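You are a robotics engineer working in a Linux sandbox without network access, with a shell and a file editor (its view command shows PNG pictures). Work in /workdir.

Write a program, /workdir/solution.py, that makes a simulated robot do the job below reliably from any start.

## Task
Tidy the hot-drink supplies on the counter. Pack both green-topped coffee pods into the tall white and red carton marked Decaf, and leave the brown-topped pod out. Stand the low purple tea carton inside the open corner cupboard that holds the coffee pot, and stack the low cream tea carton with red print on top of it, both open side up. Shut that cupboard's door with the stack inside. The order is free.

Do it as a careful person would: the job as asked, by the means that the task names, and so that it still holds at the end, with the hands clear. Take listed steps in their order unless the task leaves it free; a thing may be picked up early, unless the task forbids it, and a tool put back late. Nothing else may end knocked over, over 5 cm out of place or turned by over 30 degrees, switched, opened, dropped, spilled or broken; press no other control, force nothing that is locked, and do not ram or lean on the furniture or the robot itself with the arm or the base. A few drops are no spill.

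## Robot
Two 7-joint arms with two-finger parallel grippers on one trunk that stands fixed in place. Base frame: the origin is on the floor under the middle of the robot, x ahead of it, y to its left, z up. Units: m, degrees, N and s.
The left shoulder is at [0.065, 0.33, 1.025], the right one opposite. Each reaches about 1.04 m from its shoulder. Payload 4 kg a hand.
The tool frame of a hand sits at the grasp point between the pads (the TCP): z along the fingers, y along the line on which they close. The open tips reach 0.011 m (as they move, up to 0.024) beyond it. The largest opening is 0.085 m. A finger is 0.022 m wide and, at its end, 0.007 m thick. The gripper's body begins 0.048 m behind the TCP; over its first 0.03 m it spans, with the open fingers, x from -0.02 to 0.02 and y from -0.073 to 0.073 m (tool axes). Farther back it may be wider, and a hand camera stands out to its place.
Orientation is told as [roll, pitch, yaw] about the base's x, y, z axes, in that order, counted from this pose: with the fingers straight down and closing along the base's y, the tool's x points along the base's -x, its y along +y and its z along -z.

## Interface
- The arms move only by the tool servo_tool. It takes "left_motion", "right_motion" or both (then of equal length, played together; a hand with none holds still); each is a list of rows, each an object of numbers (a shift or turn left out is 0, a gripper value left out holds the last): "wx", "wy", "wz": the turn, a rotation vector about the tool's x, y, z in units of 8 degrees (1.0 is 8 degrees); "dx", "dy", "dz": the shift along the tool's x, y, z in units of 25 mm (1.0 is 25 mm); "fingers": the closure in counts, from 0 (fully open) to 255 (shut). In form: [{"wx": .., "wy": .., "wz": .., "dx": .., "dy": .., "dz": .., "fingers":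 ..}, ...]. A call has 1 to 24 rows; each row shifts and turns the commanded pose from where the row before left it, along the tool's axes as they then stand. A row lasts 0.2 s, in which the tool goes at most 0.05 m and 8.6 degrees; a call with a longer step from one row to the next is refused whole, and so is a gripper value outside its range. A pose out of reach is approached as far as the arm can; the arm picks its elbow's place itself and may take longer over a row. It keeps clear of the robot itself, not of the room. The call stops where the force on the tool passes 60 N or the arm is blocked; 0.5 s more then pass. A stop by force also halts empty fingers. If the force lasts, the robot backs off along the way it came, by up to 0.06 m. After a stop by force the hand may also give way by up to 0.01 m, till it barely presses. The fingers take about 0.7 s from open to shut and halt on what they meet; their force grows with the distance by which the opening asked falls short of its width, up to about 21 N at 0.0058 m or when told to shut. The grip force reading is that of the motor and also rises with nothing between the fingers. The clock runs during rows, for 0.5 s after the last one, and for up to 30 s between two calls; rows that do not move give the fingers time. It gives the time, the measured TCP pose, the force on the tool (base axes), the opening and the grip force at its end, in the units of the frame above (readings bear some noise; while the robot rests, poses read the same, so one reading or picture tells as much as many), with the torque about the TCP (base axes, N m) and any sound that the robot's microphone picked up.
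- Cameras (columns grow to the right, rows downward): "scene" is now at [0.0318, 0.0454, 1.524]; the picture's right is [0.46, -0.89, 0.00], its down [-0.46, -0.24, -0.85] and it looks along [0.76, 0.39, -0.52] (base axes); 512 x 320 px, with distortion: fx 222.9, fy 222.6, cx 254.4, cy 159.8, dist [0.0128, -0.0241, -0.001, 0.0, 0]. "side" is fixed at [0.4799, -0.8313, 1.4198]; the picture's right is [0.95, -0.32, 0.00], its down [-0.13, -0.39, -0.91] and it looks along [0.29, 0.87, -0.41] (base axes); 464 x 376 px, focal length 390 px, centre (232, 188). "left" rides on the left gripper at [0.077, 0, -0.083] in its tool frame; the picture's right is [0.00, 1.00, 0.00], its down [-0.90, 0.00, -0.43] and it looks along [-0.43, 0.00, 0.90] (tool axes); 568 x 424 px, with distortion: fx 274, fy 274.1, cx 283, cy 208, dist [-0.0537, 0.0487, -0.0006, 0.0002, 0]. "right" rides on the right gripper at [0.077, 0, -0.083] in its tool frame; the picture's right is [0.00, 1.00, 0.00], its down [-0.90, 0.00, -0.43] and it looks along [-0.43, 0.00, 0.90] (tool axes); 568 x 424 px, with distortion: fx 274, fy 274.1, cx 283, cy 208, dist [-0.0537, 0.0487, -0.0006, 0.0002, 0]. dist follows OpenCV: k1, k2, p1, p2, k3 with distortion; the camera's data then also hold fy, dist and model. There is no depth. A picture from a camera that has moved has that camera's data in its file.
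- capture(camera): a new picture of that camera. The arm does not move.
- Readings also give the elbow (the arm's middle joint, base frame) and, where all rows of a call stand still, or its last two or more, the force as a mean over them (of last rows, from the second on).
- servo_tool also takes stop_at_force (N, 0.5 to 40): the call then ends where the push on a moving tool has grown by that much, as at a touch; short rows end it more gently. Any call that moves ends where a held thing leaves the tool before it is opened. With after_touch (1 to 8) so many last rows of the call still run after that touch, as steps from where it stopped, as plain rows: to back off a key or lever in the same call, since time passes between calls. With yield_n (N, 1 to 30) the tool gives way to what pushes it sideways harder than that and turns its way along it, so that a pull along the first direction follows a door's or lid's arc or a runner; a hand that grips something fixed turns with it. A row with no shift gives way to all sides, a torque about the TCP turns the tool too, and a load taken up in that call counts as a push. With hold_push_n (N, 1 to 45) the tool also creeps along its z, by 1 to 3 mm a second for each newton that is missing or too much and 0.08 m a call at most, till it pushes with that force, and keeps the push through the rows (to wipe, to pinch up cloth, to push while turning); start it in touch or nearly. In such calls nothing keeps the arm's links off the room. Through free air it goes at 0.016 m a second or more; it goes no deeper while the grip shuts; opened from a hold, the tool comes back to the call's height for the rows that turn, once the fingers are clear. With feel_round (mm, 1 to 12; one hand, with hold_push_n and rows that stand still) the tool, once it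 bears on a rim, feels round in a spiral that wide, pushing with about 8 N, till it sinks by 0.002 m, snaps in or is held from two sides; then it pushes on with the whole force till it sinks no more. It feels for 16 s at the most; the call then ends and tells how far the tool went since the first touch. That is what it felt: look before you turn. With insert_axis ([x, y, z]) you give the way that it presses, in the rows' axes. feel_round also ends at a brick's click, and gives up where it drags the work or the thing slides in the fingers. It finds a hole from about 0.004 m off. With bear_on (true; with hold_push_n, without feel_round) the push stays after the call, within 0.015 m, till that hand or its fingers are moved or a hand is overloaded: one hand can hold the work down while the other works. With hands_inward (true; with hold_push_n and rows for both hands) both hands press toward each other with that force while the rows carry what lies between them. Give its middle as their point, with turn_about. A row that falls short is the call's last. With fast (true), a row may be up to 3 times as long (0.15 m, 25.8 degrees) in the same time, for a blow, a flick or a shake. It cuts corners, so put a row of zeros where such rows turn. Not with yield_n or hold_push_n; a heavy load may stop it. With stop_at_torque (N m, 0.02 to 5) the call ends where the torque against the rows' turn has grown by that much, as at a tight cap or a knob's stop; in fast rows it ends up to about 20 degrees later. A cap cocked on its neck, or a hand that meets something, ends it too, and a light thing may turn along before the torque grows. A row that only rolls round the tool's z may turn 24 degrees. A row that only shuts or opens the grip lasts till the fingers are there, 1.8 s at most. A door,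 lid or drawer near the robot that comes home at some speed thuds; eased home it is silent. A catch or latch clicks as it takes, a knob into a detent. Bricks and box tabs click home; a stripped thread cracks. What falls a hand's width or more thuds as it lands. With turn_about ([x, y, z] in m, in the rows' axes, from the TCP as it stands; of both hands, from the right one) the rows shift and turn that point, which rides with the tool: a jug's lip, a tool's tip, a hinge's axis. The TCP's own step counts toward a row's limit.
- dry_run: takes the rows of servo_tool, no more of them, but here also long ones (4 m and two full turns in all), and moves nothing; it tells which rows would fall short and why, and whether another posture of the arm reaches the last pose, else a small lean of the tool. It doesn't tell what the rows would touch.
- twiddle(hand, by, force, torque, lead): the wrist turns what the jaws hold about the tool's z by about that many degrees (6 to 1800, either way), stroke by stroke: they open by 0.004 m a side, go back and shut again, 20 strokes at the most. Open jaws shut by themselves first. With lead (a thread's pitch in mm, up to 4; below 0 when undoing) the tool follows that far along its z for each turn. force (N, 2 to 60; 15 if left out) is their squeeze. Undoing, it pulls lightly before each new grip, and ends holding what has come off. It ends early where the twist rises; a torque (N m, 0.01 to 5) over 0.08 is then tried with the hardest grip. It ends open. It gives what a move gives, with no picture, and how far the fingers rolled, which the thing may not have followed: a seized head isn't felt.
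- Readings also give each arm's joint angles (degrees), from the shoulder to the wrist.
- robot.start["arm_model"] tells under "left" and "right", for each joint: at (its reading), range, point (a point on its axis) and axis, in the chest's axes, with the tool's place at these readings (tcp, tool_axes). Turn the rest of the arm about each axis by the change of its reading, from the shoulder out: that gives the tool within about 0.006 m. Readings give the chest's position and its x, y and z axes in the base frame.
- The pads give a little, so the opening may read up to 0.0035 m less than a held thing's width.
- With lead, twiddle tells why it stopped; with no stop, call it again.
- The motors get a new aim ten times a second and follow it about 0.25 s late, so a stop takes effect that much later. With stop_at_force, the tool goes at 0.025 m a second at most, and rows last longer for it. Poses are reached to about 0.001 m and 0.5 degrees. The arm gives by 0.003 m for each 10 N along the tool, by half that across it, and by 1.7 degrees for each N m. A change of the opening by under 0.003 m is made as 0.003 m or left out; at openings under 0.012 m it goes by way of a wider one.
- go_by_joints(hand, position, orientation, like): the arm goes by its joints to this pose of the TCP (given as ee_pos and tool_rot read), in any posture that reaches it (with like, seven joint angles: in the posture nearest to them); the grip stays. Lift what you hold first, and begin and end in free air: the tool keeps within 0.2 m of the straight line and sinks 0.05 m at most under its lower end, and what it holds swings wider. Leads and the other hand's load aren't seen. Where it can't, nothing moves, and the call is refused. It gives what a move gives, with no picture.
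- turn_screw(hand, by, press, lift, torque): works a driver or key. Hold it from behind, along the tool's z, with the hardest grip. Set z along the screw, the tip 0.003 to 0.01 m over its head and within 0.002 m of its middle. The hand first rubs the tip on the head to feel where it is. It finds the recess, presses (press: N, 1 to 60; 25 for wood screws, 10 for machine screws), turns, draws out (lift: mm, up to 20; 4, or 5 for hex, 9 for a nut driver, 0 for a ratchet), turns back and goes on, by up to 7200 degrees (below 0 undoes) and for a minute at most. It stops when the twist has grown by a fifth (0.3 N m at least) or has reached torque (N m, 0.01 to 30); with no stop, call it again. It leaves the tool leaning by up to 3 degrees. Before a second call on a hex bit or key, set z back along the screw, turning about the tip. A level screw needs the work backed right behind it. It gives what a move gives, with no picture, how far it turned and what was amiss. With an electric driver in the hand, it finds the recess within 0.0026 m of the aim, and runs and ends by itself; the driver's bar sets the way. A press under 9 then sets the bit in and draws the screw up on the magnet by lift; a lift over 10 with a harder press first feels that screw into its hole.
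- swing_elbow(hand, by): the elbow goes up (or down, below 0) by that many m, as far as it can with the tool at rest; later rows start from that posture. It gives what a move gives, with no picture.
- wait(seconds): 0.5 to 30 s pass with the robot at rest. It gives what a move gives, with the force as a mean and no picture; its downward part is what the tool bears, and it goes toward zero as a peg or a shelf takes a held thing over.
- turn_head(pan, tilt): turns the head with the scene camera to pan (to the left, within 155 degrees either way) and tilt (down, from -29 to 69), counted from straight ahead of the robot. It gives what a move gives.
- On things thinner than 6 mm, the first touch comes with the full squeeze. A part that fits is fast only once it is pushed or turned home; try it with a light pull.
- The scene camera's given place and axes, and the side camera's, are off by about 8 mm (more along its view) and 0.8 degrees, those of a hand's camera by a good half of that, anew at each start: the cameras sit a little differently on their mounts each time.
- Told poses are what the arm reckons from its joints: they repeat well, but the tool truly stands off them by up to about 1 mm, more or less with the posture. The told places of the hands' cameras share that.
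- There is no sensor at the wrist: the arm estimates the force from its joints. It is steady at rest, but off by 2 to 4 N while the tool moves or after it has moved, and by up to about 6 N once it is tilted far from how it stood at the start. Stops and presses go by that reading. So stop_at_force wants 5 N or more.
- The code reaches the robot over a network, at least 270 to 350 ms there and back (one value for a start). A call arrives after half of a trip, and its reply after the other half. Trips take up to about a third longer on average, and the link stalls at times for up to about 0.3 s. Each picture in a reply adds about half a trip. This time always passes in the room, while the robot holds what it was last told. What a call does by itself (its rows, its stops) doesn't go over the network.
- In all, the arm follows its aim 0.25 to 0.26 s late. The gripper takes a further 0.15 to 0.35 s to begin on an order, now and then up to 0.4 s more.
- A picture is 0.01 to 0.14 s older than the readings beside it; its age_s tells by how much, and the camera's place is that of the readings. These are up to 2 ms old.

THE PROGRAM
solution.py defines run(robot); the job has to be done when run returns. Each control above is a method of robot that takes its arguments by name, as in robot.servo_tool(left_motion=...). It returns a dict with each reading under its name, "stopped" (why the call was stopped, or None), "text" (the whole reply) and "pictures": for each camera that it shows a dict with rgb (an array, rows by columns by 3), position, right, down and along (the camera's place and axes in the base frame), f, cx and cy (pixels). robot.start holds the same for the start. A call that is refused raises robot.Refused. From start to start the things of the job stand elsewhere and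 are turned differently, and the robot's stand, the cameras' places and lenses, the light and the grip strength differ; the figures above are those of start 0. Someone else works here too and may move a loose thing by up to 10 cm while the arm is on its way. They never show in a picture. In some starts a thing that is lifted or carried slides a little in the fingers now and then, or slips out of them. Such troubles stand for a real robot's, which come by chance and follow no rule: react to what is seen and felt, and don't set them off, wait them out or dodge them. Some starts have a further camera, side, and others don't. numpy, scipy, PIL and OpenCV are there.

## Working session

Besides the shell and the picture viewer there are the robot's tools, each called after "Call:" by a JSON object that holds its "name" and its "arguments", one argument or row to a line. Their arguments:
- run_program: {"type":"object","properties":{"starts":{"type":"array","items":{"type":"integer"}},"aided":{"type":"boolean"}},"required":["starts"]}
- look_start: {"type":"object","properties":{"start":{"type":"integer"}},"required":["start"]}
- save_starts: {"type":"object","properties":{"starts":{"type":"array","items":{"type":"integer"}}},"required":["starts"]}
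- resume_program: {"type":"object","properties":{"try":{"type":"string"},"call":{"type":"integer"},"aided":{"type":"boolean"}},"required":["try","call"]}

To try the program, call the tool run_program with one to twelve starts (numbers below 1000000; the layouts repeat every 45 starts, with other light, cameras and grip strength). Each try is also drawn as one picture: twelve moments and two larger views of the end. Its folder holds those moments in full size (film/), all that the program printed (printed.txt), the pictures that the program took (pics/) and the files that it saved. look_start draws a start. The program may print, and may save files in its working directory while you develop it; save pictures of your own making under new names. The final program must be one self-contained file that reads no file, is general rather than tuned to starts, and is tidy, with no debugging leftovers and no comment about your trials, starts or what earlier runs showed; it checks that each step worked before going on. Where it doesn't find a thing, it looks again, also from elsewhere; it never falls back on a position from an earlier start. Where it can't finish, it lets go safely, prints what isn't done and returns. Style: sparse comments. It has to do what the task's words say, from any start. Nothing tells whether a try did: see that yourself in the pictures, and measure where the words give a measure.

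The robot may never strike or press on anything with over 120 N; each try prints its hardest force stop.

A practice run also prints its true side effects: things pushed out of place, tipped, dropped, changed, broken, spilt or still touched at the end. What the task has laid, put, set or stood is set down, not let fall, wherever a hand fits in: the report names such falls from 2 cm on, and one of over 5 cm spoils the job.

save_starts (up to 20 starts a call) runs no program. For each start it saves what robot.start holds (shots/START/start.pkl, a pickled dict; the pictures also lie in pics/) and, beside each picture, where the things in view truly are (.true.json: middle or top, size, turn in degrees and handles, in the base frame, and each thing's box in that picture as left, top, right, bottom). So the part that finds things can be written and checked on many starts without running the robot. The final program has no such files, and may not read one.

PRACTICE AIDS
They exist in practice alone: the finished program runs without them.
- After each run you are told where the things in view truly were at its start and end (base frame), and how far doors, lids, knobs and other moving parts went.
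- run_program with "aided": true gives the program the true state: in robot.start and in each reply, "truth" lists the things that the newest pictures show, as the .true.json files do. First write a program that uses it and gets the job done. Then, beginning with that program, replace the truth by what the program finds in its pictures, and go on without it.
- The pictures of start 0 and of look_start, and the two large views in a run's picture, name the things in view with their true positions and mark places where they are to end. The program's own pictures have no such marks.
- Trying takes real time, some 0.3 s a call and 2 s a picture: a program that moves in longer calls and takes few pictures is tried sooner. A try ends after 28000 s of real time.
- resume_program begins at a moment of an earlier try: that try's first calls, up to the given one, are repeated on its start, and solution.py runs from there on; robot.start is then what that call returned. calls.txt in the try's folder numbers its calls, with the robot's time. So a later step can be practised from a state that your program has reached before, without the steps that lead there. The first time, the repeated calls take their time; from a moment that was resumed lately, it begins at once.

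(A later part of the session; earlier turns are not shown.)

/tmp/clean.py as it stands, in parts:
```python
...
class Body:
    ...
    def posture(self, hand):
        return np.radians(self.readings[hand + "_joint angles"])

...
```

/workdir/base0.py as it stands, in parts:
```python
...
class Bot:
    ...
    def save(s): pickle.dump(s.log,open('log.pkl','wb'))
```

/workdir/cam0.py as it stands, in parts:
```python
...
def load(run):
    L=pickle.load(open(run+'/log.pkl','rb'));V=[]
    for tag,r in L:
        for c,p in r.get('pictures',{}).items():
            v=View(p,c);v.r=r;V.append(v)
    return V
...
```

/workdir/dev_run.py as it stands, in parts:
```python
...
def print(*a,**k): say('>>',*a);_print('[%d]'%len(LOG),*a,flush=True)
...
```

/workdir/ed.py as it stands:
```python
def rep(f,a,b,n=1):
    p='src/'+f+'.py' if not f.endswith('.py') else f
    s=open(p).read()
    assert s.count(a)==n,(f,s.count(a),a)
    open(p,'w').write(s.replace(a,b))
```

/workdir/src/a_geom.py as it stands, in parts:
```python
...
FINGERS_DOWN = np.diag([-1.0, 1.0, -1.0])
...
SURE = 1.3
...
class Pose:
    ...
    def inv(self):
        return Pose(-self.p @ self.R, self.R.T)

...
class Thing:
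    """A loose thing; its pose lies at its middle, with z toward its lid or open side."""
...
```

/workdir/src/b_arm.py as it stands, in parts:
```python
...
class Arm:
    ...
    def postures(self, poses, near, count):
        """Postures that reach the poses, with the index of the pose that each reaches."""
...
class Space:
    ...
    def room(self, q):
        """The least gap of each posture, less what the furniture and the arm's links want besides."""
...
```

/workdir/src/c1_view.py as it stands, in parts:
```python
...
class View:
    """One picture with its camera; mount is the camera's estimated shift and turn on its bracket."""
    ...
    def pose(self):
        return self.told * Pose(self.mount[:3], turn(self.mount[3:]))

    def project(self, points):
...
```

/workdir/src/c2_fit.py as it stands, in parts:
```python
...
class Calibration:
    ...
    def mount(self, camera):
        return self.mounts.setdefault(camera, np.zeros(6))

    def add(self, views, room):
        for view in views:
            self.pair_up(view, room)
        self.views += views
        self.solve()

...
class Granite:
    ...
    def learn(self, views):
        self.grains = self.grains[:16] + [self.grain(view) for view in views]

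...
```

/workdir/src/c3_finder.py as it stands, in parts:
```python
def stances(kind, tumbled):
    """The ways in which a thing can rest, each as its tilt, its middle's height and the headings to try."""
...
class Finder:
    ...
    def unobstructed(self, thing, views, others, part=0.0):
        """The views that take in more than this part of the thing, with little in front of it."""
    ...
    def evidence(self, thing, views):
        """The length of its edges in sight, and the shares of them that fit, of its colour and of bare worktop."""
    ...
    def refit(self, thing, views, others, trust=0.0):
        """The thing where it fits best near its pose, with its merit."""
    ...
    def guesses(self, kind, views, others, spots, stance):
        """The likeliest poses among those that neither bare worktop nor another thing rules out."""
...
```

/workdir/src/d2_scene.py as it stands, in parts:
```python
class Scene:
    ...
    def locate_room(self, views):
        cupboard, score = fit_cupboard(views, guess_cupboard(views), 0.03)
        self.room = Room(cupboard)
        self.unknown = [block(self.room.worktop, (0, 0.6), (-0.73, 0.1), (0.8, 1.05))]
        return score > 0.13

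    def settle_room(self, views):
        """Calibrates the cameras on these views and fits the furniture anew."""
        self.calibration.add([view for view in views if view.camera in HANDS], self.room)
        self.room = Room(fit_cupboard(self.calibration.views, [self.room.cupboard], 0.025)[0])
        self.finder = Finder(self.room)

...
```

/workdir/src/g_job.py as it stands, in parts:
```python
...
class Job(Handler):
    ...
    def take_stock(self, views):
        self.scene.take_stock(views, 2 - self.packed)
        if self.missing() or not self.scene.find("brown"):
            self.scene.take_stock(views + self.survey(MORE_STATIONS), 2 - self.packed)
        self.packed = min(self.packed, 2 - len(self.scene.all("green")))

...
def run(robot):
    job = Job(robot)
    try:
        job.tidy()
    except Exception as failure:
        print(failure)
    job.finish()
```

Call:
{"name": "run_program", "arguments": {
  "starts": [186,187,188,189,190,191]
}}

```text
start 186: the program ran to its end; ended at 422 s after 162 calls; force stops 0; side effects: none; picture: runs/036_start186/film.png
truly, at the start (base frame, m): decaf coffee pod middle [0.598, -0.13, 0.91], turned 54.0 degrees; coffee pod box middle [0.809, -0.061, 0.965], turned -172.0 degrees; decaf coffee pod middle [0.718, -0.285, 0.91], turned 92.0 degrees; tea box middle [0.808, 0.074, 0.929], turned -83.0 degrees; appliance garage top [0.757, 0.824, 0.91], turned -45.0 degrees; tea box middle [0.593, 0.199, 0.929], turned -39.0 degrees; appliance garage door middle [0.338, 0.685, 1.098], turned to 95.0 degrees (shut 0.0, open 95.0); microwave start button middle [0.326, 0.647, 1.385], slid to -0.0 (shut 0.0, open 0.002); microwave stop button middle [0.282, 0.647, 1.385], slid to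 -0.0 (shut 0.0, open 0.002); microwave time dial middle [0.304, 0.638, 1.507], turned to 0.0 degrees (shut 0.0, open 330.0)
truly, at the end (base frame, m): decaf coffee pod middle [0.809, -0.071, 0.913], turned 104.0 degrees; coffee pod box middle [0.809, -0.061, 0.965], turned -172.0 degrees; decaf coffee pod middle [0.816, -0.07, 0.953], turned -166.0 degrees; tea box middle [0.734, 0.732, 0.947], turned 46.0 degrees; appliance garage top [0.757, 0.824, 0.91], turned -45.0 degrees; tea box middle [0.734, 0.73, 1.028], turned 46.0 degrees; appliance garage door middle [0.616, 0.683, 1.098], turned to -0.0 degrees (shut 0.0, open 95.0); microwave start button middle [0.326, 0.647, 1.385], slid to -0.0 (shut 0.0, open 0.002); microwave stop button middle [0.282, 0.647, 1.385], slid to -0.0 (shut 0.0, open 0.002); microwave time dial middle [0.304, 0.638, 1.507], turned to 0.0 degrees (shut 0.0, open 330.0)
truly, parts that move: appliance garage door turns from 0 (shut) to 95 (open) degrees: 95 at the start, -0 to 95 on the way, -0 at the end; microwave start button slides from 0 (shut) to 2 (open) mm: -0 at the start, -0 to -0 on the way, -0 at the end; microwave stop button slides from 0 (shut) to 2 (open) mm: -0 at the start, -0 to -0 on the way, -0 at the end; microwave time dial turns from 0 (shut) to 330 (open) degrees: 0 at the start, 0 to 0 on the way, 0 at the end; utensil cabinet top drawer slides from 0 (shut) to 390 (open) mm: 0 at the start, 0 to 0 on the way, 0 at the end; gas range front left knob turns from 0 (shut) to 160 (open) degrees: 0 at the start, 0 to 0 on the way, 0 at the end; corner cabinet drawer slides from 0 (shut) to 380 (open) mm: 0 at the start, 0 to 0 on the way, 0 at the end; utensil cabinet middle drawer slides from 0 (shut) to 390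 (open) mm: 0 at the start, 0 to 0 on the way, 0 at the end
Done.

start 187: the program ran to its end; ended at 421 s after 162 calls; force stops 0; side effects: none; picture: runs/036_start187/film.png
truly, at the start (base frame, m): decaf coffee pod middle [0.518, 0.048, 0.91], turned -103.0 degrees; coffee pod box middle [0.838, -0.107, 0.965], turned -29.0 degrees; decaf coffee pod middle [0.703, -0.117, 0.91], turned 60.0 degrees; tea box middle [0.771, 0.093, 0.929], turned -48.0 degrees; appliance garage top [0.757, 0.725, 0.91], turned -45.0 degrees; tea box middle [0.602, 0.159, 0.929], turned 85.0 degrees; appliance garage door middle [0.338, 0.585, 1.098], turned to 95.0 degrees (shut 0.0, open 95.0); microwave stop button middle [0.281, 0.547, 1.385], slid to -0.0 (shut 0.0, open 0.002); microwave start button middle [0.325, 0.547, 1.385], slid to -0.0 (shut 0.0, open 0.002); microwave time dial middle [0.303, 0.538, 1.507], turned to 0.0 degrees (shut 0.0, open 330.0); microwave door middle [0.024, 0.563, 1.5], turned to 0.0 degrees (shut 0.0, open 100.0)
truly, at the end (base frame, m): decaf coffee pod middle [0.842, -0.111, 0.952], turned -177.0 degrees; coffee pod box middle [0.838, -0.107, 0.965], turned -29.0 degrees; decaf coffee pod middle [0.833, -0.101, 0.913], turned 37.0 degrees; tea box middle [0.733, 0.63, 0.947], turned 34.0 degrees; appliance garage top [0.757, 0.725, 0.91], turned -45.0 degrees; tea box middle [0.731, 0.628, 1.028], turned -146.0 degrees; appliance garage door middle [0.616, 0.583, 1.098], turned to -0.0 degrees (shut 0.0, open 95.0); microwave start button middle [0.325, 0.547, 1.385], slid to -0.0 (shut 0.0, open 0.002); microwave stop button middle [0.281, 0.547, 1.385], slid to -0.0 (shut 0.0, open 0.002); microwave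 time dial middle [0.303, 0.538, 1.507], turned to 0.0 degrees (shut 0.0, open 330.0); microwave door middle [0.024, 0.563, 1.5], turned to 0.0 degrees (shut 0.0, open 100.0)
truly, parts that move: appliance garage door turns from 0 (shut) to 95 (open) degrees: 95 at the start, -0 to 95 on the way, -0 at the end; microwave stop button slides from 0 (shut) to 2 (open) mm: -0 at the start, -0 to -0 on the way, -0 at the end; microwave start button slides from 0 (shut) to 2 (open) mm: -0 at the start, -0 to -0 on the way, -0 at the end; microwave time dial turns from 0 (shut) to 330 (open) degrees: 0 at the start, 0 to 0 on the way, 0 at the end; microwave door turns from 0 (shut) to 100 (open) degrees: 0 at the start, 0 to 0 on the way, 0 at the end; utensil cabinet top drawer slides from 0 (shut) to 390 (open) mm: 0 at the start, 0 to 0 on the way, 0 at the end; gas range front left knob turns from 0 (shut) to 160 (open) degrees: 0 at the start, 0 to 0 on the way, 0 at the end; corner cabinet drawer slides from 0 (shut) to 380 (open) mm: 0 at the start, 0 to 0 on the way, 0 at the end
Done.

start 188: the program ran to its end; ended at 539 s after 200 calls; force stops 0; side effects: none; picture: runs/036_start188/film.png
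truly, at the start (base frame, m): decaf coffee pod middle [0.881, 0.097, 0.91], turned 89.0 degrees; coffee pod box middle [0.888, -0.187, 0.965], turned -144.0 degrees; decaf coffee pod middle [0.717, -0.221, 0.91], turned 103.0 degrees; tea box middle [0.889, -0.065, 0.929], turned -10.0 degrees; appliance garage top [0.757, 0.724, 0.91], turned -45.0 degrees; tea box middle [0.75, 0.15, 0.929], turned -66.0 degrees; appliance garage door middle [0.338, 0.585, 1.098], turned to 95.0 degrees (shut 0.0, open 95.0); microwave stop button middle [0.282, 0.547, 1.385], slid to -0.0 (shut 0.0, open 0.002); microwave start button middle [0.326, 0.547, 1.385], slid to -0.0 (shut 0.0, open 0.002)
truly, at the end (base frame, m): decaf coffee pod middle [0.882, -0.2, 0.953], turned 121.0 degrees; coffee pod box middle [0.888, -0.187, 0.965], turned -144.0 degrees; decaf coffee pod middle [0.88, -0.189, 0.913], turned 102.0 degrees; tea box middle [0.734, 0.629, 0.947], turned 46.0 degrees; appliance garage top [0.757, 0.724, 0.91], turned -45.0 degrees; tea box middle [0.736, 0.628, 1.028], turned 45.0 degrees; appliance garage door middle [0.616, 0.583, 1.098], turned to -0.0 degrees (shut 0.0, open 95.0); microwave start button middle [0.326, 0.547, 1.385], slid to -0.0 (shut 0.0, open 0.002); microwave stop button middle [0.282, 0.547, 1.385], slid to -0.0 (shut 0.0, open 0.002); microwave door middle [0.024, 0.563, 1.5], turned to 0.0 degrees (shut 0.0, open 100.0)
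truly, parts that move: appliance garage door turns from 0 (shut) to 95 (open) degrees: 95 at the start, -0 to 95 on the way, -0 at the end; microwave stop button slides from 0 (shut) to 2 (open) mm: -0 at the start, -0 to -0 on the way, -0 at the end; microwave start button slides from 0 (shut) to 2 (open) mm: -0 at the start, -0 to -0 on the way, -0 at the end; utensil cabinet top drawer slides from 0 (shut) to 390 (open) mm: 0 at the start, 0 to 0 on the way, 0 at the end; microwave door turns from 0 (shut) to 100 (open) degrees: 0 at the start, 0 to 0 on the way, 0 at the end; corner cabinet drawer slides from 0 (shut) to 380 (open) mm: 0 at the start, 0 to 0 on the way, 0 at the end; utensil cabinet middle drawer slides from 0 (shut) to 390 (open) mm: 0 at the start, 0 to 0 on the way, 0 at the end; gas range front left knob turns from 0 (shut) to 160 (open) degrees: 0 at the start, 0 to 0 on the way, 0 at the end
the left hand was stopped in row 5 (left hand): the held thing left the tool; the commanded pose is now the measured one
Done.

start 189: the program ran to its end; ended at 1407 s after 478 calls; force stops 0; side effects: none; picture: runs/036_start189/film.png
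truly, at the start (base frame, m): decaf coffee pod middle [0.643, -0.217, 0.91], turned 37.0 degrees; coffee pod box middle [0.893, -0.331, 0.965], turned 86.0 degrees; decaf coffee pod middle [0.533, -0.284, 0.91], turned -28.0 degrees; tea box middle [0.868, -0.117, 0.929], turned -13.0 degrees; appliance garage top [0.757, 0.775, 0.91], turned -45.0 degrees; tea box middle [0.551, 0.186, 0.929], turned -172.0 degrees; appliance garage door middle [0.338, 0.635, 1.098], turned to 95.0 degrees (shut 0.0, open 95.0); microwave start button middle [0.325, 0.597, 1.385], slid to -0.0 (shut 0.0, open 0.002); microwave stop button middle [0.281, 0.597, 1.385], slid to -0.0 (shut 0.0, open 0.002)
truly, at the end (base frame, m): decaf coffee pod middle [0.885, -0.326, 0.913], turned 19.0 degrees; coffee pod box middle [0.893, -0.331, 0.965], turned 86.0 degrees; decaf coffee pod middle [0.755, -0.287, 0.911], turned -56.0 degrees; tea box middle [0.732, 0.671, 0.947], turned 57.0 degrees; appliance garage top [0.757, 0.775, 0.91], turned -45.0 degrees; tea box middle [0.732, 0.669, 1.028], turned -123.0 degrees; appliance garage door middle [0.616, 0.633, 1.098], turned to -0.0 degrees (shut 0.0, open 95.0); microwave start button middle [0.325, 0.597, 1.385], slid to -0.0 (shut 0.0, open 0.002); microwave stop button middle [0.281, 0.597, 1.385], slid to -0.0 (shut 0.0, open 0.002); microwave time dial middle [0.303, 0.588, 1.507], turned to 0.0 degrees (shut 0.0, open 330.0); microwave door middle [0.024, 0.613, 1.5], turned to 0.0 degrees (shut 0.0, open 100.0)
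truly, parts that move: appliance garage door turns from 0 (shut) to 95 (open) degrees: 95 at the start, -0 to 95 on the way, -0 at the end; microwave start button slides from 0 (shut) to 2 (open) mm: -0 at the start, -0 to -0 on the way, -0 at the end; microwave stop button slides from 0 (shut) to 2 (open) mm: -0 at the start, -0 to -0 on the way, -0 at the end; utensil cabinet top drawer slides from 0 (shut) to 390 (open) mm: 0 at the start, 0 to 0 on the way, 0 at the end; gas range front left knob turns from 0 (shut) to 160 (open) degrees: 0 at the start, 0 to 0 on the way, 0 at the end; microwave time dial turns from 0 (shut) to 330 (open) degrees: 0 at the start, 0 to 0 on the way, 0 at the end; microwave door turns from 0 (shut) to 100 (open) degrees: 0 at the start, 0 to 0 on the way, 0 at the end; corner cabinet drawer slides from 0 (shut) to 380 (open) mm: 0 at the start, 0 to 0 on the way, 0 at the end
the right arm was stopped in row 12 (right hand): the held thing left the tool; the commanded pose is now the measured one
the left hand was stopped in row 5 (left hand): the held thing left the tool; the commanded pose is now the measured one
the left arm was stopped in row 7 (left hand): the held thing left the tool; the commanded pose is now the measured one
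the left hand was stopped in row 5 (left hand): the held thing left the tool; the commanded pose is now the measured one
the left arm was stopped in row 5 (left hand): the held thing left the tool; the commanded pose is now the measured one
the left arm was stopped in row 10 (left hand): the held thing left the tool; the commanded pose is now the measured one
Not done: the green pod was not found; a green pod is not in the Decaf carton

start 190: the program ran to its end; ended at 598 s after 232 calls; force stops 0; side effects: none; picture: runs/036_start190/film.png
truly, at the start (base frame, m): decaf coffee pod middle [0.532, -0.032, 0.91], turned -34.0 degrees; coffee pod box middle [0.84, -0.283, 0.965], turned 133.0 degrees; decaf coffee pod middle [0.619, -0.303, 0.91], turned 42.0 degrees; tea box middle [0.814, -0.06, 0.929], turned -18.0 degrees; appliance garage top [0.757, 0.824, 0.91], turned -45.0 degrees; tea box middle [0.576, 0.269, 0.929], turned 146.0 degrees; appliance garage door middle [0.338, 0.685, 1.098], turned to 95.0 degrees (shut 0.0, open 95.0); microwave start button middle [0.326, 0.647, 1.385], slid to -0.0 (shut 0.0, open 0.002)
truly, at the end (base frame, m): decaf coffee pod middle [0.837, -0.293, 0.913], turned -76.0 degrees; coffee pod box middle [0.84, -0.283, 0.965], turned 133.0 degrees; decaf coffee pod middle [0.825, -0.283, 0.953], turned -16.0 degrees; tea box middle [0.733, 0.726, 0.947], turned 45.0 degrees; appliance garage top [0.757, 0.824, 0.91], turned -45.0 degrees; tea box middle [0.733, 0.724, 1.028], turned -135.0 degrees; appliance garage door middle [0.616, 0.683, 1.098], turned to -0.0 degrees (shut 0.0, open 95.0); microwave start button middle [0.326, 0.647, 1.385], slid to -0.0 (shut 0.0, open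 0.002)
truly, parts that move: appliance garage door turns from 0 (shut) to 95 (open) degrees: 95 at the start, -0 to 95 on the way, -0 at the end; microwave start button slides from 0 (shut) to 2 (open) mm: -0 at the start, -0 to -0 on the way, -0 at the end; corner cabinet drawer slides from 0 (shut) to 380 (open) mm: 0 at the start, 0 to 0 on the way, 0 at the end; utensil cabinet top drawer slides from 0 (shut) to 390 (open) mm: 0 at the start, 0 to 0 on the way, 0 at the end; gas range front left knob turns from 0 (shut) to 160 (open) degrees: 0 at the start, 0 to 0 on the way, 0 at the end; utensil cabinet middle drawer slides from 0 (shut) to 390 (open) mm: 0 at the start, 0 to 0 on the way, 0 at the end; gas range back left knob turns from 0 (shut) to 160 (open) degrees: 0 at the start, 0 to 0 on the way, 0 at the end; microwave door turns from 0 (shut) to 100 (open) degrees: 0 at the start, 0 to 0 on the way, 0 at the end
the left arm was stopped in row 8 (left hand): the held thing left the tool; the commanded pose is now the measured one
the left arm was stopped (left hand): the held thing left the tool; the commanded pose is now the measured one
Done.

start 191: the program ran to its end; ended at 409 s after 179 calls; force stops 0; side effects: none; picture: runs/036_start191/film.png
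truly, at the start (base frame, m): decaf coffee pod middle [0.605, -0.221, 0.91], turned 51.0 degrees; coffee pod box middle [0.765, -0.075, 0.965], turned -80.0 degrees; decaf coffee pod middle [0.573, -0.309, 0.91], turned -135.0 degrees; tea box middle [0.904, 0.038, 0.929], turned -25.0 degrees; appliance garage top [0.757, 0.775, 0.91], turned -45.0 degrees; tea box middle [0.809, 0.215, 0.929], turned -90.0 degrees; appliance garage door middle [0.338, 0.635, 1.098], turned to 95.0 degrees (shut 0.0, open 95.0); microwave start button middle [0.325, 0.597, 1.385], slid to -0.0 (shut 0.0, open 0.002); microwave stop button middle [0.281, 0.597, 1.385], slid to -0.0 (shut 0.0, open 0.002)
truly, at the end (base frame, m): decaf coffee pod middle [0.753, -0.07, 0.913], turned 104.0 degrees; coffee pod box middle [0.765, -0.075, 0.965], turned -80.0 degrees; decaf coffee pod middle [0.769, -0.066, 0.952], turned -158.0 degrees; tea box middle [0.734, 0.676, 0.947], turned 45.0 degrees; appliance garage top [0.757, 0.775, 0.91], turned -45.0 degrees; tea box middle [0.736, 0.673, 1.028], turned 44.0 degrees; appliance garage door middle [0.616, 0.633, 1.098], turned to -0.0 degrees (shut 0.0, open 95.0); microwave start button middle [0.325, 0.597, 1.385], slid to -0.0 (shut 0.0, open 0.002); microwave stop button middle [0.281, 0.597, 1.385], slid to -0.0 (shut 0.0, open 0.002); microwave time dial middle [0.303, 0.588, 1.507], turned to 0.0 degrees (shut 0.0, open 330.0); microwave door middle [0.024, 0.613, 1.5], turned to 0.0 degrees (shut 0.0, open 100.0)
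truly, parts that move: appliance garage door turns from 0 (shut) to 95 (open) degrees: 95 at the start, -0 to 95 on the way, -0 at the end; microwave start button slides from 0 (shut) to 2 (open) mm: -0 at the start, -0 to -0 on the way, -0 at the end; microwave stop button slides from 0 (shut) to 2 (open) mm: -0 at the start, -0 to -0 on the way, -0 at the end; utensil cabinet top drawer slides from 0 (shut) to 390 (open) mm: 0 at the start, 0 to 0 on the way, 0 at the end; microwave time dial turns from 0 (shut) to 330 (open) degrees: 0 at the start, 0 to 0 on the way, 0 at the end; microwave door turns from 0 (shut) to 100 (open) degrees: 0 at the start, 0 to 0 on the way, 0 at the end; gas range front left knob turns from 0 (shut) to 160 (open) degrees: 0 at the start, 0 to 0 on the way, 0 at the end; corner cabinet drawer slides from 0 (shut) to 380 (open) mm: 0 at the start, 0 to 0 on the way, 0 at the end
Done.
```

View /workdir/runs/036_start189/film.png

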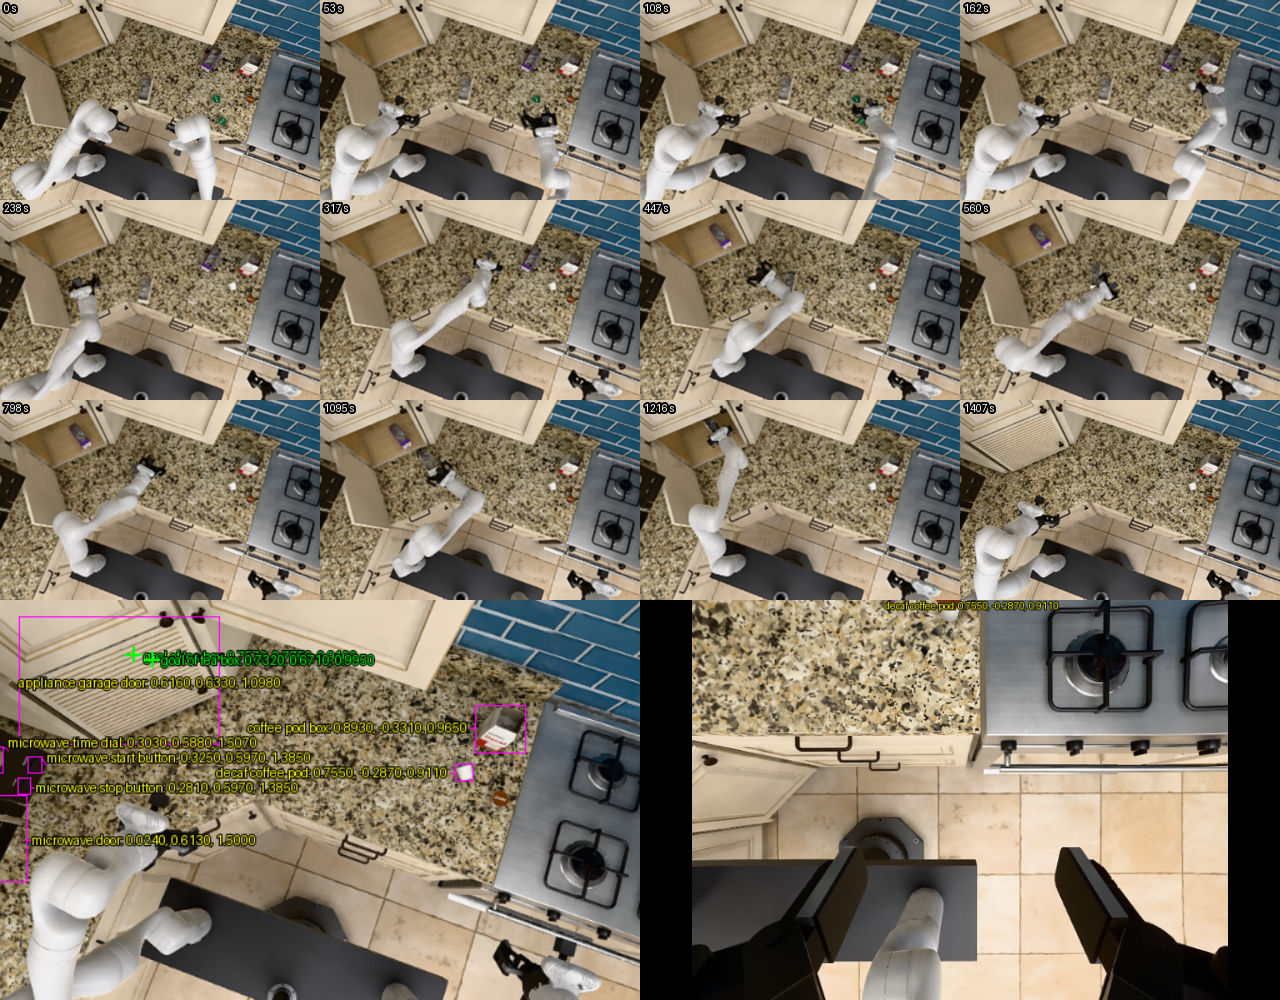

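```bash
cd /workdir; sed -n 52,160p src/c3_finder.py; ls runs/036_start189/pics/*.png | sed 's/.*\///;s/.png//' | head -60 | tr '\n' ' '
```

```text
    def unobstructed(self, thing, views, others, part=0.0):
        """The views that take in more than this part of the thing, with little in front of it."""
        blocks = self.room.blocks() + self.room.door_blocks() + [other.block() for other in others]
        points, share = thing.pose(SHAPES[thing.kind].walls[::5, :3]), np.linspace(0.1, 1, 50)[:, None]

        def takes_in(view):
            eye, shown = view.pose.p, points[view.sees(points)]
            if len(shown) <= part * len(points):
                return False
            return (clearance(blocks, eye + share * (shown[:, None] - eye), 0) > -0.008).mean() > 0.4 + part / 2
        return list(filter(takes_in, views))

    def evidence(self, thing, views):
        """The length of its edges in sight, and the shares of them that fit, of its colour and of bare worktop."""
        shape, pose = SHAPES[thing.kind], thing.pose
        found, shown = shape.match(views, pose.p[None], pose.R[None], 0.6).sum((1, 2))
        skin, tint = (shape.top, thing.kind) if thing.is_pod else (shape.walls, "purple")
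        points, core = pose(skin[:, :3]), pose(0.7 * shape.walls[:, :3])
        tinted, bare = [], []
        for view in views:
            towards = view.pose.p - points
            facing = (towards * (skin[:, 3:] @ pose.R.T)).sum(1) > 0.15 * np.linalg.norm(towards, axis=1)
            tinted += list(view.at(view.colours[tint], view.project(points))[facing & view.sees(points)])
            bare += list(self.granite.bare(view, core)[view.sees(core)])
        return shown, found / (shown + 40), np.mean(tinted) if len(tinted) > 8 else None, np.sum(bare) / (len(bare) + 5)

    def merit(self, thing, views, expected):
        """Above zero if the pictures show the thing at its pose, below if they show that it is not there."""
        shown, fit, colour, bare = self.evidence(thing, views)
        outline = (fit * (shown + 40) - 0.16 * shown) / np.sqrt(shown + 150) - 8 * max(0, bare - 0.25)
        if colour is None:
            return outline
        tint = -20 * max(0, colour - 0.1) if thing.kind in ("cream", "decaf") else min(2.5, 12 * (colour - 0.3))
        # Glare can bleach a thing, so a clear outline is enough where one was expected; nowhere else.
        if expected and outline > SURE:
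            return outline + max(0, tint)
        return min(0, outline + tint) if tint < -2 else outline + tint

    def refit(self, thing, views, others, trust=0.0):
        """The thing where it fits best near its pose, with its merit."""
        views = self.unobstructed(thing, views, others)
        if not views:
            return thing, 0
        freedom = sliding(thing.pose, 0.005, 0 if thing.is_pod and abs(thing.pose.R[2, 2]) > 0.9 else 0.07)
        fitted = Thing(thing.kind, SHAPES[thing.kind].fit(views, thing.pose, freedom, trust=trust)[0])
        overlaps = clearance([other.block() for other in others], fitted.pose.p[None], 0) < 0.008
        return fitted, -9 if overlaps else self.merit(fitted, views, trust > 0)

    def spots(self, region):
        """Points on the worktop and on the cupboard's shelf, within a region (centre, radius) if one is given."""
        worktop = Grid(self.room.worktop, (-0.45, 0.58), (-0.73, 0.5), 0.007)
        outline = self.room.worktop(np.c_[WORKTOP_OUTLINE, np.zeros(len(WORKTOP_OUTLINE))])
        levels = [worktop.points(COUNTER_Z)[worktop.fill(outline)],
                  Grid(self.room.cupboard, (0, 0.25), (-0.15, 0.15), 0.007).points(SHELF_Z).reshape(-1, 3)]
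        if region:
            return [points[np.linalg.norm((points - region[0])[:, :2], axis=1) < region[1]] for points in levels]
        return levels

    def guesses(self, kind, views, others, spots, stance):
        """The likeliest poses among those that neither bare worktop nor another thing rules out."""
        shape, (tilt, height, headings) = SHAPES[kind], stance
        blocks = [other.block() for other in others]

        def solid(points):
            return ~np.any([self.granite.bare(view, points) for view in views], 0)

        spots = spots + height * UP
        in_sight = np.any([view.sees(spots) for view in views], 0)
        spots = spots[solid(spots) & in_sight & (clearance(blocks, spots[:, None], 0) > 0.012)]
        core, ranked = 0.7 * shape.walls[::7, :3], []
        if tilt[2, 2] > 0.9:
            skin, tints = shape.top[::4, :3], [view.colours.get(kind) for view in views]
        else:
            skin, tints = core, [view.colours["white"].copy() for view in views]
            for (view, tint), other in itertools.product(zip(views, tints), others):
                tint[view.cover(other.outline, 2)] = 0
        for R in turn(np.radians(headings)[:, None] * UP) @ tilt:
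            p = spots[solid(spots[:, None] + core @ R.T).mean(1) > 0.7] if len(spots) else spots
            if len(p):
                found, shown = shape.match(views, p, np.tile(R, (len(p), 1, 1)), 3).sum(1)
                gain = found - 0.04 * shown
                if kind in ("green", "brown"):
                    points = p[:, None] + skin @ R.T
                    gain += 60 * sum(view.at(tint, view.project(points)).mean(1) for view, tint in zip(views, tints))
                ranked += [(gain[i], Pose(p[i], R)) for i in np.argsort(-gain)[:200]]
        kept = []
        for _, pose in sorted(ranked, key=lambda guess: -guess[0])[:600]:
            if len(kept) < 5 and all(shift > 0.02 or twist > 0.4 for shift, twist in map(pose.gap, kept)):
                kept.append(pose)
        return kept

    def search(self, kind, views, others, region=None, tumbled=False):
        """The best find of a thing of this kind, with its merit."""
        finds = [(None, 0)]
        for spots in self.spots(region):
            if len(spots) and max(merit for _, merit in finds) < 3 * SURE:
                finds += [self.refit(Thing(kind, pose), views, others) for stance in stances(kind, tumbled)
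                          for pose in self.guesses(kind, views, others, spots, stance)]
        return max(finds, key=lambda find: find[1])
000_left 000_right 000_scene 000_side 007_left 010_left 012_left 016_left 020_right 023_right 025_right 029_left 032_left 038_right 040_right 043_right 047_right 050_right 052_right 056_right 060_right 064_right 066_right 069_right 073_right 082_left 085_left 090_right 092_right 094_right 100_left 102_left 104_left 107_left 110_left 112_left 118_right 122_left 124_left 126_left 128_left 132_left 134_left 136_left 140_left 144_left 146_left 153_left 155_left 157_left 159_left 172_left 174_left 179_right 181_right 184_right 188_left 190_left 193_left 195_left 
```

```bash
cd /workdir; grep -n "def stances" -A16 src/*.py | cut -d- -f3-; grep -n "def pod_shape\|^SHAPES" -A10 src/c2_fit.py | cut -d- -f2-; sed -n 112,150p src/c1_view.py; cat > pl.py <<'EOF'
"""python pl.py run script : rebuilds a job on the saved pictures of a clean run."""
import os,sys,pickle,time,json,glob
os.environ['OMP_NUM_THREADS']=os.environ['OPENBLAS_NUM_THREADS']='1'
from PIL import Image
RUN=sys.argv[1]
exec(compile(''.join(open(f).read() for f in sorted(glob.glob('src/*.py'))),'src','exec'))
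np.set_printoptions(precision=3,suppress=True,linewidth=200)
class R_:
    class Refused(Exception): pass
    start=pickle.load(open('runs/033_start185/start.pkl','rb'))
robot=R_();job=Job(robot);sc,body,pl=job.scene,job.body,job.planner
NAMES=[os.path.basename(f)[:-4] for f in sorted(glob.glob(RUN+'/pics/*.png'))]
def pic(n):
    j=json.load(open(f'{RUN}/pics/{n}.json'));j['rgb']=np.array(Image.open(f'{RUN}/pics/{n}.png').convert('RGB'));return j
def campose(P): return Pose(P['position'],Rotation.from_matrix(np.column_stack([P['right'],P['down'],P['along']])).as_matrix())
off=campose(robot.start['pictures']['right']).inv()*body.pose('right')
def setto(n,opening=0.085):
    hand=n.split('_')[1];arm=body.arms[hand];P=pic(n);tool=campose(P)*off
    q,idx=arm.postures([tool],body.posture(hand),20);q=q[np.argmin(abs(q-body.posture(hand)).sum(1))]
    body.readings[hand+'_ee_pos']=tool.p;body.readings[hand+'_tool_rot']=Rotation.from_matrix(tool.R@FINGERS_DOWN).as_euler('xyz',degrees=True)
    body.readings[hand+'_joint angles']=np.degrees(q);body.readings[hand+'_opening']=opening
    balls=arm.balls(q,opening)
    v=View(hand,P,sc.calibration.mount(hand),balls);v.name=n
    if sc.finder and sum(o.camera==hand for o in sc.calibration.views)<4: sc.calibration.add([v],sc.room)
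    return v
setto('000_left');setto('000_right')
views=sc.views({c:pic('000_'+c) for c in('scene','left','right')});sc.locate_room(views)
around=[setto(n) for n in NAMES[4:11]];sc.settle_room(views+around)
inside=[setto(n) for n in NAMES[11:13]];sc.settle_room(inside);sc.take_stock(around+inside,2)
def show(): print([(t.kind,t.pose.p.round(3).tolist(),round(np.degrees(t.pose.yaw))) for t in sc.things])
show()
exec(open(sys.argv[2]).read())
EOF
cat > /tmp/a.py <<'EOF'
i=NAMES.index('082_left');vs=[setto(n) for n in NAMES[i:i+16]]
c=np.array([0.755,-0.287,0.911]);tiles=[]
for v in vs:
    px=v.project(c[None])[0]
    if 0<px[0]<568 and 0<px[1]<424:
        im=np.pad(v.pixels,((50,50),(50,50),(0,0)));x,y=np.int32(px)
        t=cv2.resize(im[y:y+100,x:x+100],(250,250),interpolation=cv2.INTER_CUBIC);cv2.putText(t,v.name,(3,14),0,0.5,(255,255,0));tiles.append(t)
tiles+=[np.zeros_like(tiles[0])]*(-len(tiles)%5)
Image.fromarray(np.vstack([np.hstack(tiles[k:k+5]) for k in range(0,len(tiles),5)])).save('v/p189.png')
EOF
python pl.py runs/036_start189 /tmp/a.py
```

```text
src/c3_finder.py:3:def stances(kind, tumbled):
    """The ways in which a thing can rest, each as its tilt, its middle's height and the headings to try."""
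    if kind not in ("green", "brown"):
        size = DECAF_SIZE if kind == "decaf" else TEA_SIZE
        return [(np.eye(3), size[2] / 2, np.arange(0, 90 if kind == "decaf" else 180, 7.5))]
    if not tumbled:
        return [(np.eye(3), POD_SIZE[2] / 2, [0])]
    return [(turn((np.pi, 0, 0)), POD_SIZE[2] / 2, [0]), (turn((0, np.radians(80), 0)), 0.021, np.arange(0, 360, 15))]


def imprint(view, thing):
    """The edges that the view shows on the thing, laid onto its faces."""
    field, inside = EDGE_UNIT * view.edges(1.5), view.cover(thing.outline, 2)
    strength = np.hypot(field[..., 0], field[..., 1]) * inside * cv2.erode(view.clear, np.ones((5, 5)))
    crests = np.where(field[..., 0] > 0.1, cv2.dilate(strength, np.ones((1, 9))), cv2.dilate(strength, np.ones((9, 1))))
    rows, columns = np.nonzero((strength == crests) & (strength > 0.15))
    if len(rows) < 40:
94:def pod_shape():
    circle = np.array([heading(angle) for angle in np.radians(np.arange(0, 360, 12))])
    return Shape([radius * circle + z * UP for radius, z in ((0.017, -0.02), (LID_RADIUS, 0.02))], False)


39), (67.5, 30, 7), (63.5, 23.2, 40)),
              cream=carton_shape((68.5, 30, -39), (67.5, 31.5, 8), (62.7, 25, 41)),
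              decaf=carton_shape((36.7, 36.7, -75), (38, 38, 26), (31.5, 31.5, 76)),
              green=pod_shape(), brown=pod_shape())


def room_wire():
    worktop, door = Pose.flat(*WORKTOP), Room(Pose.flat(0, 0, 0)).door()
    right, left = OPENING_Y
    edges = [((-0.003, y, SHELF_Z), (-0.003, y, OPENING_TOP)) for y in (left, right, right - 0.018, right - 0.025)]
    edges += [((-0.002, right, z), (-0.002, left, z)) for z in (COUNTER_Z, SHELF_Z, OPENING_TOP)]

    @cached_property
    def colours(self):
        """Masks of the colours that tell the things apart, after taking out the camera's cast."""
        soft = blur(self.rgb, 0.7)
        r, g, b = np.moveaxis(soft, 2, 0)
        stone = (self.clear > 0) & (r > b) & (r < 1.35 * g) & (r < 1.9 * b) & (g > 60) & (r < 245)
        gain = np.median(soft[stone] / g[stone][:, None], 0) if stone.sum() > 3000 else GRANITE_TINT
        r, g, b = np.moveaxis(soft * np.float32(np.clip(GRANITE_TINT / gain, 0.85, 1.2)), 2, 0) + 4
        masks = dict(green=(g > 1.06 * r + 6) & (g > 1.04 * b) & (g > 30),
                     brown=(r > 1.4 * g) & (g > 1.15 * b) & (r < 3.2 * g) & (r > 45),
                     purple=(b > 1.3 * g) & (r > 1.1 * g) & (b > 0.95 * r),
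                     white=(abs(blur(b, 2) / blur(r, 2) - 0.99) < 0.11) & (g > 60))
        return {name: np.uint8(mask) for name, mask in masks.items()}

    def edges(self, sigma):
        """A blurred field of doubled edge direction, in which speckle averages out, and what is in clear sight."""
        if not self.fields:
            soft = blur(np.sqrt(self.rgb + 4), 0.8)
            gx, gy = (cv2.Sobel(soft, cv2.CV_32F, *order, scale=1 / 8) for order in ((1, 0), (0, 1)))
            xx, yy, xy = (gx * gx).sum(2), (gy * gy).sum(2), (gx * gy).sum(2)
            scale = self.clear / (cv2.dilate(xx + yy, np.ones((5, 5))) + 0.12)
            self.fields[0] = np.float16(np.dstack([(xx - yy) * scale, 2 * xy * scale]))
        sigma = min((0.6, 1.5, 3, 6, 12), key=lambda level: abs(np.log(level / sigma)))
        if sigma not in self.fields:
            field = blur(np.float32(self.fields[0]), sigma) * max(1, 0.8 * sigma)
            self.fields[sigma] = np.int16(np.dstack([field, self.clear]) / EDGE_UNIT)
        return self.fields[sigma]


def speckle(image, shown, sigma):
    """Strength of spots, as against plain faces and straight edges."""
    grey = blur(np.log(image.mean(2) + 12), 0.7)
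    inner = np.float32(cv2.erode(np.uint8(shown), np.ones((5, 5))))
    gx, gy = (cv2.Sobel(grey, cv2.CV_32F, *order, scale=1 / 8) * inner for order in ((1, 0), (0, 1)))
    size = np.hypot(gx, gy) + 0.03
    weight = blur(inner, sigma) + 1e-3
    xx, yy, xy = (blur(a * b / size ** 2, sigma) / weight for a, b in ((gx, gx), (gy, gy), (gx, gy)))
    return np.sqrt(np.maximum(0, xx + yy - np.hypot(xx - yy, 2 * xy))), inner > 0
[('decaf', [0.896, -0.334, 0.965], -4), ('purple', [0.869, -0.119, 0.929], 167), ('cream', [0.552, 0.185, 0.929], 8), ('brown', [0.709, -0.402, 0.91], 0), ('green', [0.644, -0.219, 0.91], 0), ('green', [0.533, -0.285, 0.91], 0)]
```

View /workdir/v/p189.png

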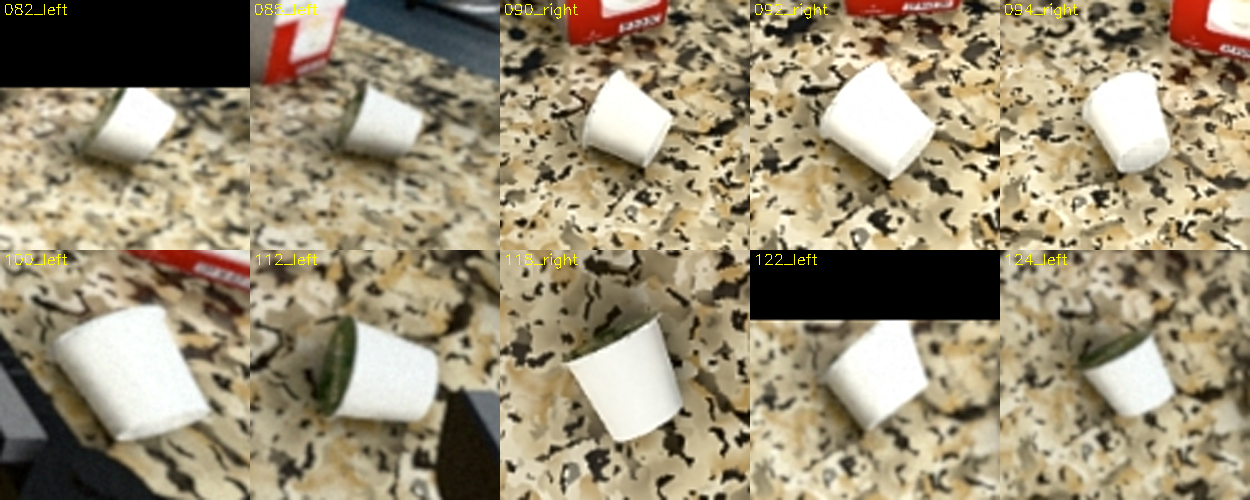

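```bash
cd /workdir; cat > /tmp/a.py <<'EOF'
sc.things=[t for t in sc.things if t.kind!='green']
i=NAMES.index('082_left');vs=[setto(n) for n in NAMES[i:i+16]]
F=sc.finder
for V in (vs[:9],vs):
    F.granite.learn(V)
    for tum in(False,True):
      for spots in F.spots(None)[:1]:
        for st in stances('green',tum):
            for pose in F.guesses('green',V,sc.things,spots,st):
                th,m=F.refit(Thing('green',pose),V,sc.things)
                U=F.unobstructed(th,V,sc.things)
                if not U: continue
                shown,fit,colour,bare=F.evidence(th,U)
                outline=(fit*(shown+40)-0.16*shown)/np.sqrt(shown+150)-8*max(0,bare-0.25)
                print(len(V),tum,th.pose.p,th.pose.R[:,2].round(2),'m%.1f outline %.1f col %s bare %.2f'%(m,outline,colour and round(colour,2),bare))
EOF
python pl.py runs/036_start189 /tmp/a.py
```

```text
[('decaf', [0.896, -0.334, 0.965], -4), ('purple', [0.869, -0.119, 0.929], 167), ('cream', [0.552, 0.185, 0.929], 8), ('brown', [0.709, -0.402, 0.91], 0), ('green', [0.644, -0.219, 0.91], 0), ('green', [0.533, -0.285, 0.91], 0)]
9 False [ 0.746 -0.281  0.91 ] [0. 0. 1.] m-4.8 outline -1.2 col 0.0 bare 0.14
9 False [ 0.956 -0.386  0.91 ] [0. 0. 1.] m-3.8 outline -1.3 col 0.0 bare 0.00
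9 False [0.459 0.215 0.91 ] [0. 0. 1.] m-4.8 outline -1.2 col 0.0 bare 0.00
9 False [ 0.488 -0.43   0.91 ] [0. 0. 1.] m-4.7 outline -1.1 col 0.0 bare 0.34
9 False [0.598 0.258 0.91 ] [0. 0. 1.] m-5.0 outline -1.4 col 0.0 bare 0.11
9 True [ 0.768 -0.295  0.91 ] [ 0. -0. -1.] m-2.6 outline -2.6 col None bare 0.04
9 True [ 1.015 -0.469  0.91 ] [ 0. -0. -1.] m-0.8 outline -0.8 col None bare 0.02
9 True [ 0.487 -0.493  0.91 ] [ 0. -0. -1.] m-0.4 outline -0.5 col None bare 0.00
9 True [ 0.531 -0.495  0.91 ] [ 0. -0. -1.] m-1.5 outline -1.5 col None bare 0.00
9 True [ 0.486 -0.483  0.91 ] [ 0. -0. -1.] m-0.1 outline -0.1 col None bare 0.00
9 True [ 0.756 -0.289  0.911] [0.81 0.56 0.17] m0.0 outline 5.3 col 0.0 bare 0.00
9 True [ 0.768 -0.295  0.911] [-0.85  0.49  0.17] m-4.8 outline -1.2 col 0.0 bare 0.04
9 True [ 0.759 -0.287  0.911] [-0.74 -0.65  0.17] m-3.9 outline -0.3 col 0.0 bare 0.00
9 True [ 0.769 -0.303  0.911] [-0.7   0.69  0.17] m-5.0 outline -1.4 col 0.0 bare 0.12
9 True [ 0.756 -0.288  0.911] [0.77 0.61 0.17] m0.0 outline 4.4 col 0.0 bare 0.00
16 False [ 0.746 -0.28   0.91 ] [0. 0. 1.] m-4.9 outline -1.4 col 0.0 bare 0.14
16 False [ 0.45  -0.451  0.91 ] [0. 0. 1.] m-3.7 outline -0.1 col 0.0 bare 0.00
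16 False [ 0.488 -0.43   0.91 ] [0. 0. 1.] m-4.1 outline -0.5 col 0.0 bare 0.26
16 False [0.458 0.2   0.91 ] [0. 0. 1.] m-4.9 outline -1.3 col 0.0 bare 0.00
16 False [ 0.445 -0.413  0.91 ] [0. 0. 1.] m-4.6 outline -1.0 col 0.0 bare 0.00
16 True [ 0.763 -0.287  0.91 ] [ 0. -0. -1.] m-3.2 outline -3.2 col None bare 0.03
16 True [ 1.046 -0.473  0.91 ] [ 0. -0. -1.] m-1.3 outline -1.0 col None bare 0.00
16 True [ 0.488 -0.438  0.91 ] [ 0. -0. -1.] m-0.1 outline -0.1 col None bare 0.15
16 True [ 0.45  -0.444  0.91 ] [ 0. -0. -1.] m0.2 outline 0.2 col None bare 0.00
16 True [ 0.45  -0.416  0.91 ] [ 0. -0. -1.] m0.1 outline 0.1 col None bare 0.00
16 True [ 0.755 -0.289  0.911] [0.81 0.56 0.17] m0.0 outline 8.1 col 0.02 bare 0.00
16 True [ 0.758 -0.287  0.911] [-0.72 -0.67  0.17] m-4.8 outline -1.2 col 0.0 bare 0.00
16 True [ 0.75  -0.286  0.911] [ 0.44 -0.88  0.17] m-5.4 outline -1.8 col 0.0 bare 0.03
16 True [ 0.767 -0.296  0.911] [-0.85  0.5   0.17] m-5.8 outline -2.2 col 0.0 bare 0.05
16 True [ 0.755 -0.289  0.911] [0.81 0.56 0.17] m0.0 outline 8.1 col 0.02 bare 0.00
```

```bash
cd /workdir; grep -n "def upright" -B1 -A3 src/a_geom.py; python - <<'EOF'
from ed import rep
rep('c3_finder','''        # Glare can bleach a thing, so a clear outline is enough where one was expected; nowhere else.
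        if expected and outline > SURE:
''','''        # Glare can bleach a thing and a toppled pod's lid lies in shade, so there a clear outline is enough.
        if (expected or not thing.upright) and outline > SURE:
''')
EOF
cat > /tmp/b.py <<'EOF'
F=sc.finder;V=around+inside;best=[]
for spots in F.spots(None):
    for st in stances('green',True):
        for pose in F.guesses('green',V,sc.things,spots,st):
            th,m=F.refit(Thing('green',pose),V,sc.things);U=F.unobstructed(th,V,sc.things)
            if not U or m==-9: continue
            shown,fit,colour,bare=F.evidence(th,U)
            best.append((round((fit*(shown+40)-0.16*shown)/np.sqrt(shown+150)-8*max(0,bare-0.25),2),round(m,2),sc.room.worktop.inv()(th.pose.p).round(2).tolist(),round(th.pose.R[2,2],1)))
print('RES',RUN,len(sc.things),str(sorted(best)[::-1][:2]).replace('np.float64',''))
EOF
nproc; ls -d runs/030_* runs/032_* runs/036_* runs/035_* runs/029_* | xargs -P 4 -I{} sh -c 'python pl.py {} /tmp/b.py 2>&1 | tail -1 | cut -c1-150'
```

```text
193-    @property
194:    def upright(self):
195-        return self.pose.R[2, 2] > 0.9
196-
197-    @property
2
RES runs/029_start87 6 [((-0.66), (-4.26), [0.28, 0.27, 0.93], (0.2)), ((-1.09), (-4.69), [0.27, 0.27, 0.93], (0.2))]
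RES runs/029_start86 6 [((0.24), (-3.36), [-0.01, -0.77, 0.91], (0.2)), ((0.22), (-3.38), [0.27, 0.27, 0.93], (0.2))]
RES runs/029_start83 6 [((0.07), (0.07), [0.02, -0.71, 0.91], (-1.0)), ((-0.16), (-0.04), [0.02, -0.76, 0.91], (-1.0))]
RES runs/029_start84 6 [((-0.28), (-3.88), [0.2, 0.57, 0.93], (0.2)), ((-0.3), (-0.24), [0.03, -0.76, 0.91], (-1.0))]
ValueError: attempt to get argmin of an empty sequence
RES runs/029_start88 6 [((-0.44), (-0.44), [0.03, -0.71, 0.91], (-1.0)), ((-0.64), (-4.24), [0.28, 0.27, 0.93], (0.2))]
RES runs/029_start89 6 [((-0.13), (-0.13), [0.02, -0.71, 0.91], (-1.0)), ((-0.3), (-0.3), [0.02, -0.71, 0.91], (-1.0))]
ValueError: attempt to get argmin of an empty sequence
RES runs/030_start115 6 [((0.42), (-0.42), [0.33, 0.22, 0.91], (-1.0)), ((0.06), (-3.54), [0.27, 0.27, 0.93], (0.2))]
RES runs/030_start108 6 [((0.16), (0.16), [-0.01, -0.7, 0.91], (-1.0)), ((-0.19), (-0.19), [0.03, -0.74, 0.91], (-1.0))]
RES runs/030_start122 6 [((-0.28), (-3.88), [0.59, -0.73, 0.91], (0.2)), ((-0.37), (-0.37), [0.03, -0.71, 0.91], (-1.0))]
RES runs/030_start136 6 [((-0.24), (-0.24), [0.03, -0.71, 0.91], (-1.0)), ((-0.39), (-0.39), [0.59, -0.72, 0.91], (0.2))]
RES runs/032_start180 6 [((-0.18), (-3.78), [0.21, 0.55, 0.93], (0.2)), ((-0.33), (-0.33), [0.02, -0.74, 0.91], (-1.0))]
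RES runs/032_start181 6 [((0.09), (-3.51), [0.28, 0.27, 0.93], (0.2)), ((-0.05), (-0.05), [0.03, -0.75, 0.91], (-1.0))]
ValueError: attempt to get argmin of an empty sequence
ValueError: attempt to get argmin of an empty sequence
ValueError: attempt to get argmin of an empty sequence
RES runs/032_start182 6 [((0.26), (0.26), [0.02, -0.74, 0.91], (0.2)), ((0.25), (0.53), [0.02, -0.78, 0.91], (0.2))]
ValueError: attempt to get argmin of an empty sequence
RES runs/032_start183 6 [((0.85), (0.85), [-0.02, -0.76, 0.91], (-1.0)), ((-0.15), (-0.15), [0.55, -0.72, 0.91], (-1.0))]
ValueError: attempt to get argmin of an empty sequence
RES runs/032_start184 6 [((-0.13), (-0.13), [0.03, -0.76, 0.91], (-1.0)), ((-0.39), (-3.99), [0.28, 0.27, 0.93], (0.2))]
ValueError: attempt to get argmin of an empty sequence
RES runs/035_start158 6 [((-0.13), (-0.13), [0.03, -0.76, 0.91], (-1.0)), ((-0.32), (-0.32), [0.59, -0.72, 0.91], (0.2))]
RES runs/035_start168 6 [((-0.13), (-3.73), [0.27, 0.27, 0.93], (0.2)), ((-0.23), (-3.83), [0.2, 0.55, 0.93], (0.2))]
RES runs/036_start186 6 [((-0.26), (-0.26), [-0.18, 0.22, 0.91], (-1.0)), ((-0.31), (-0.31), [0.41, 0.46, 0.93], (0.2))]
RES runs/036_start188 6 [((-0.03), (-3.63), [0.2, 0.55, 0.93], (0.2)), ((-0.08), (-3.68), [0.28, 0.26, 0.93], (0.2))]
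RES runs/036_start189 6 [((-0.43), (-0.43), [0.03, -0.71, 0.91], (-1.0)), ((-0.55), (-0.55), [0.03, -0.71, 0.91], (-1.0))]
RES runs/036_start190 6 [((0.94), (0.95), [-0.01, -0.75, 0.91], (-1.0)), ((-0.34), (-0.14), [0.03, -0.76, 0.91], (-1.0))]
RES runs/036_start191 6 [((-0.36), (-0.36), [-0.01, -0.69, 0.91], (-1.0)), ((-0.57), (-0.57), [0.42, 0.47, 0.93], (-1.0))]
```

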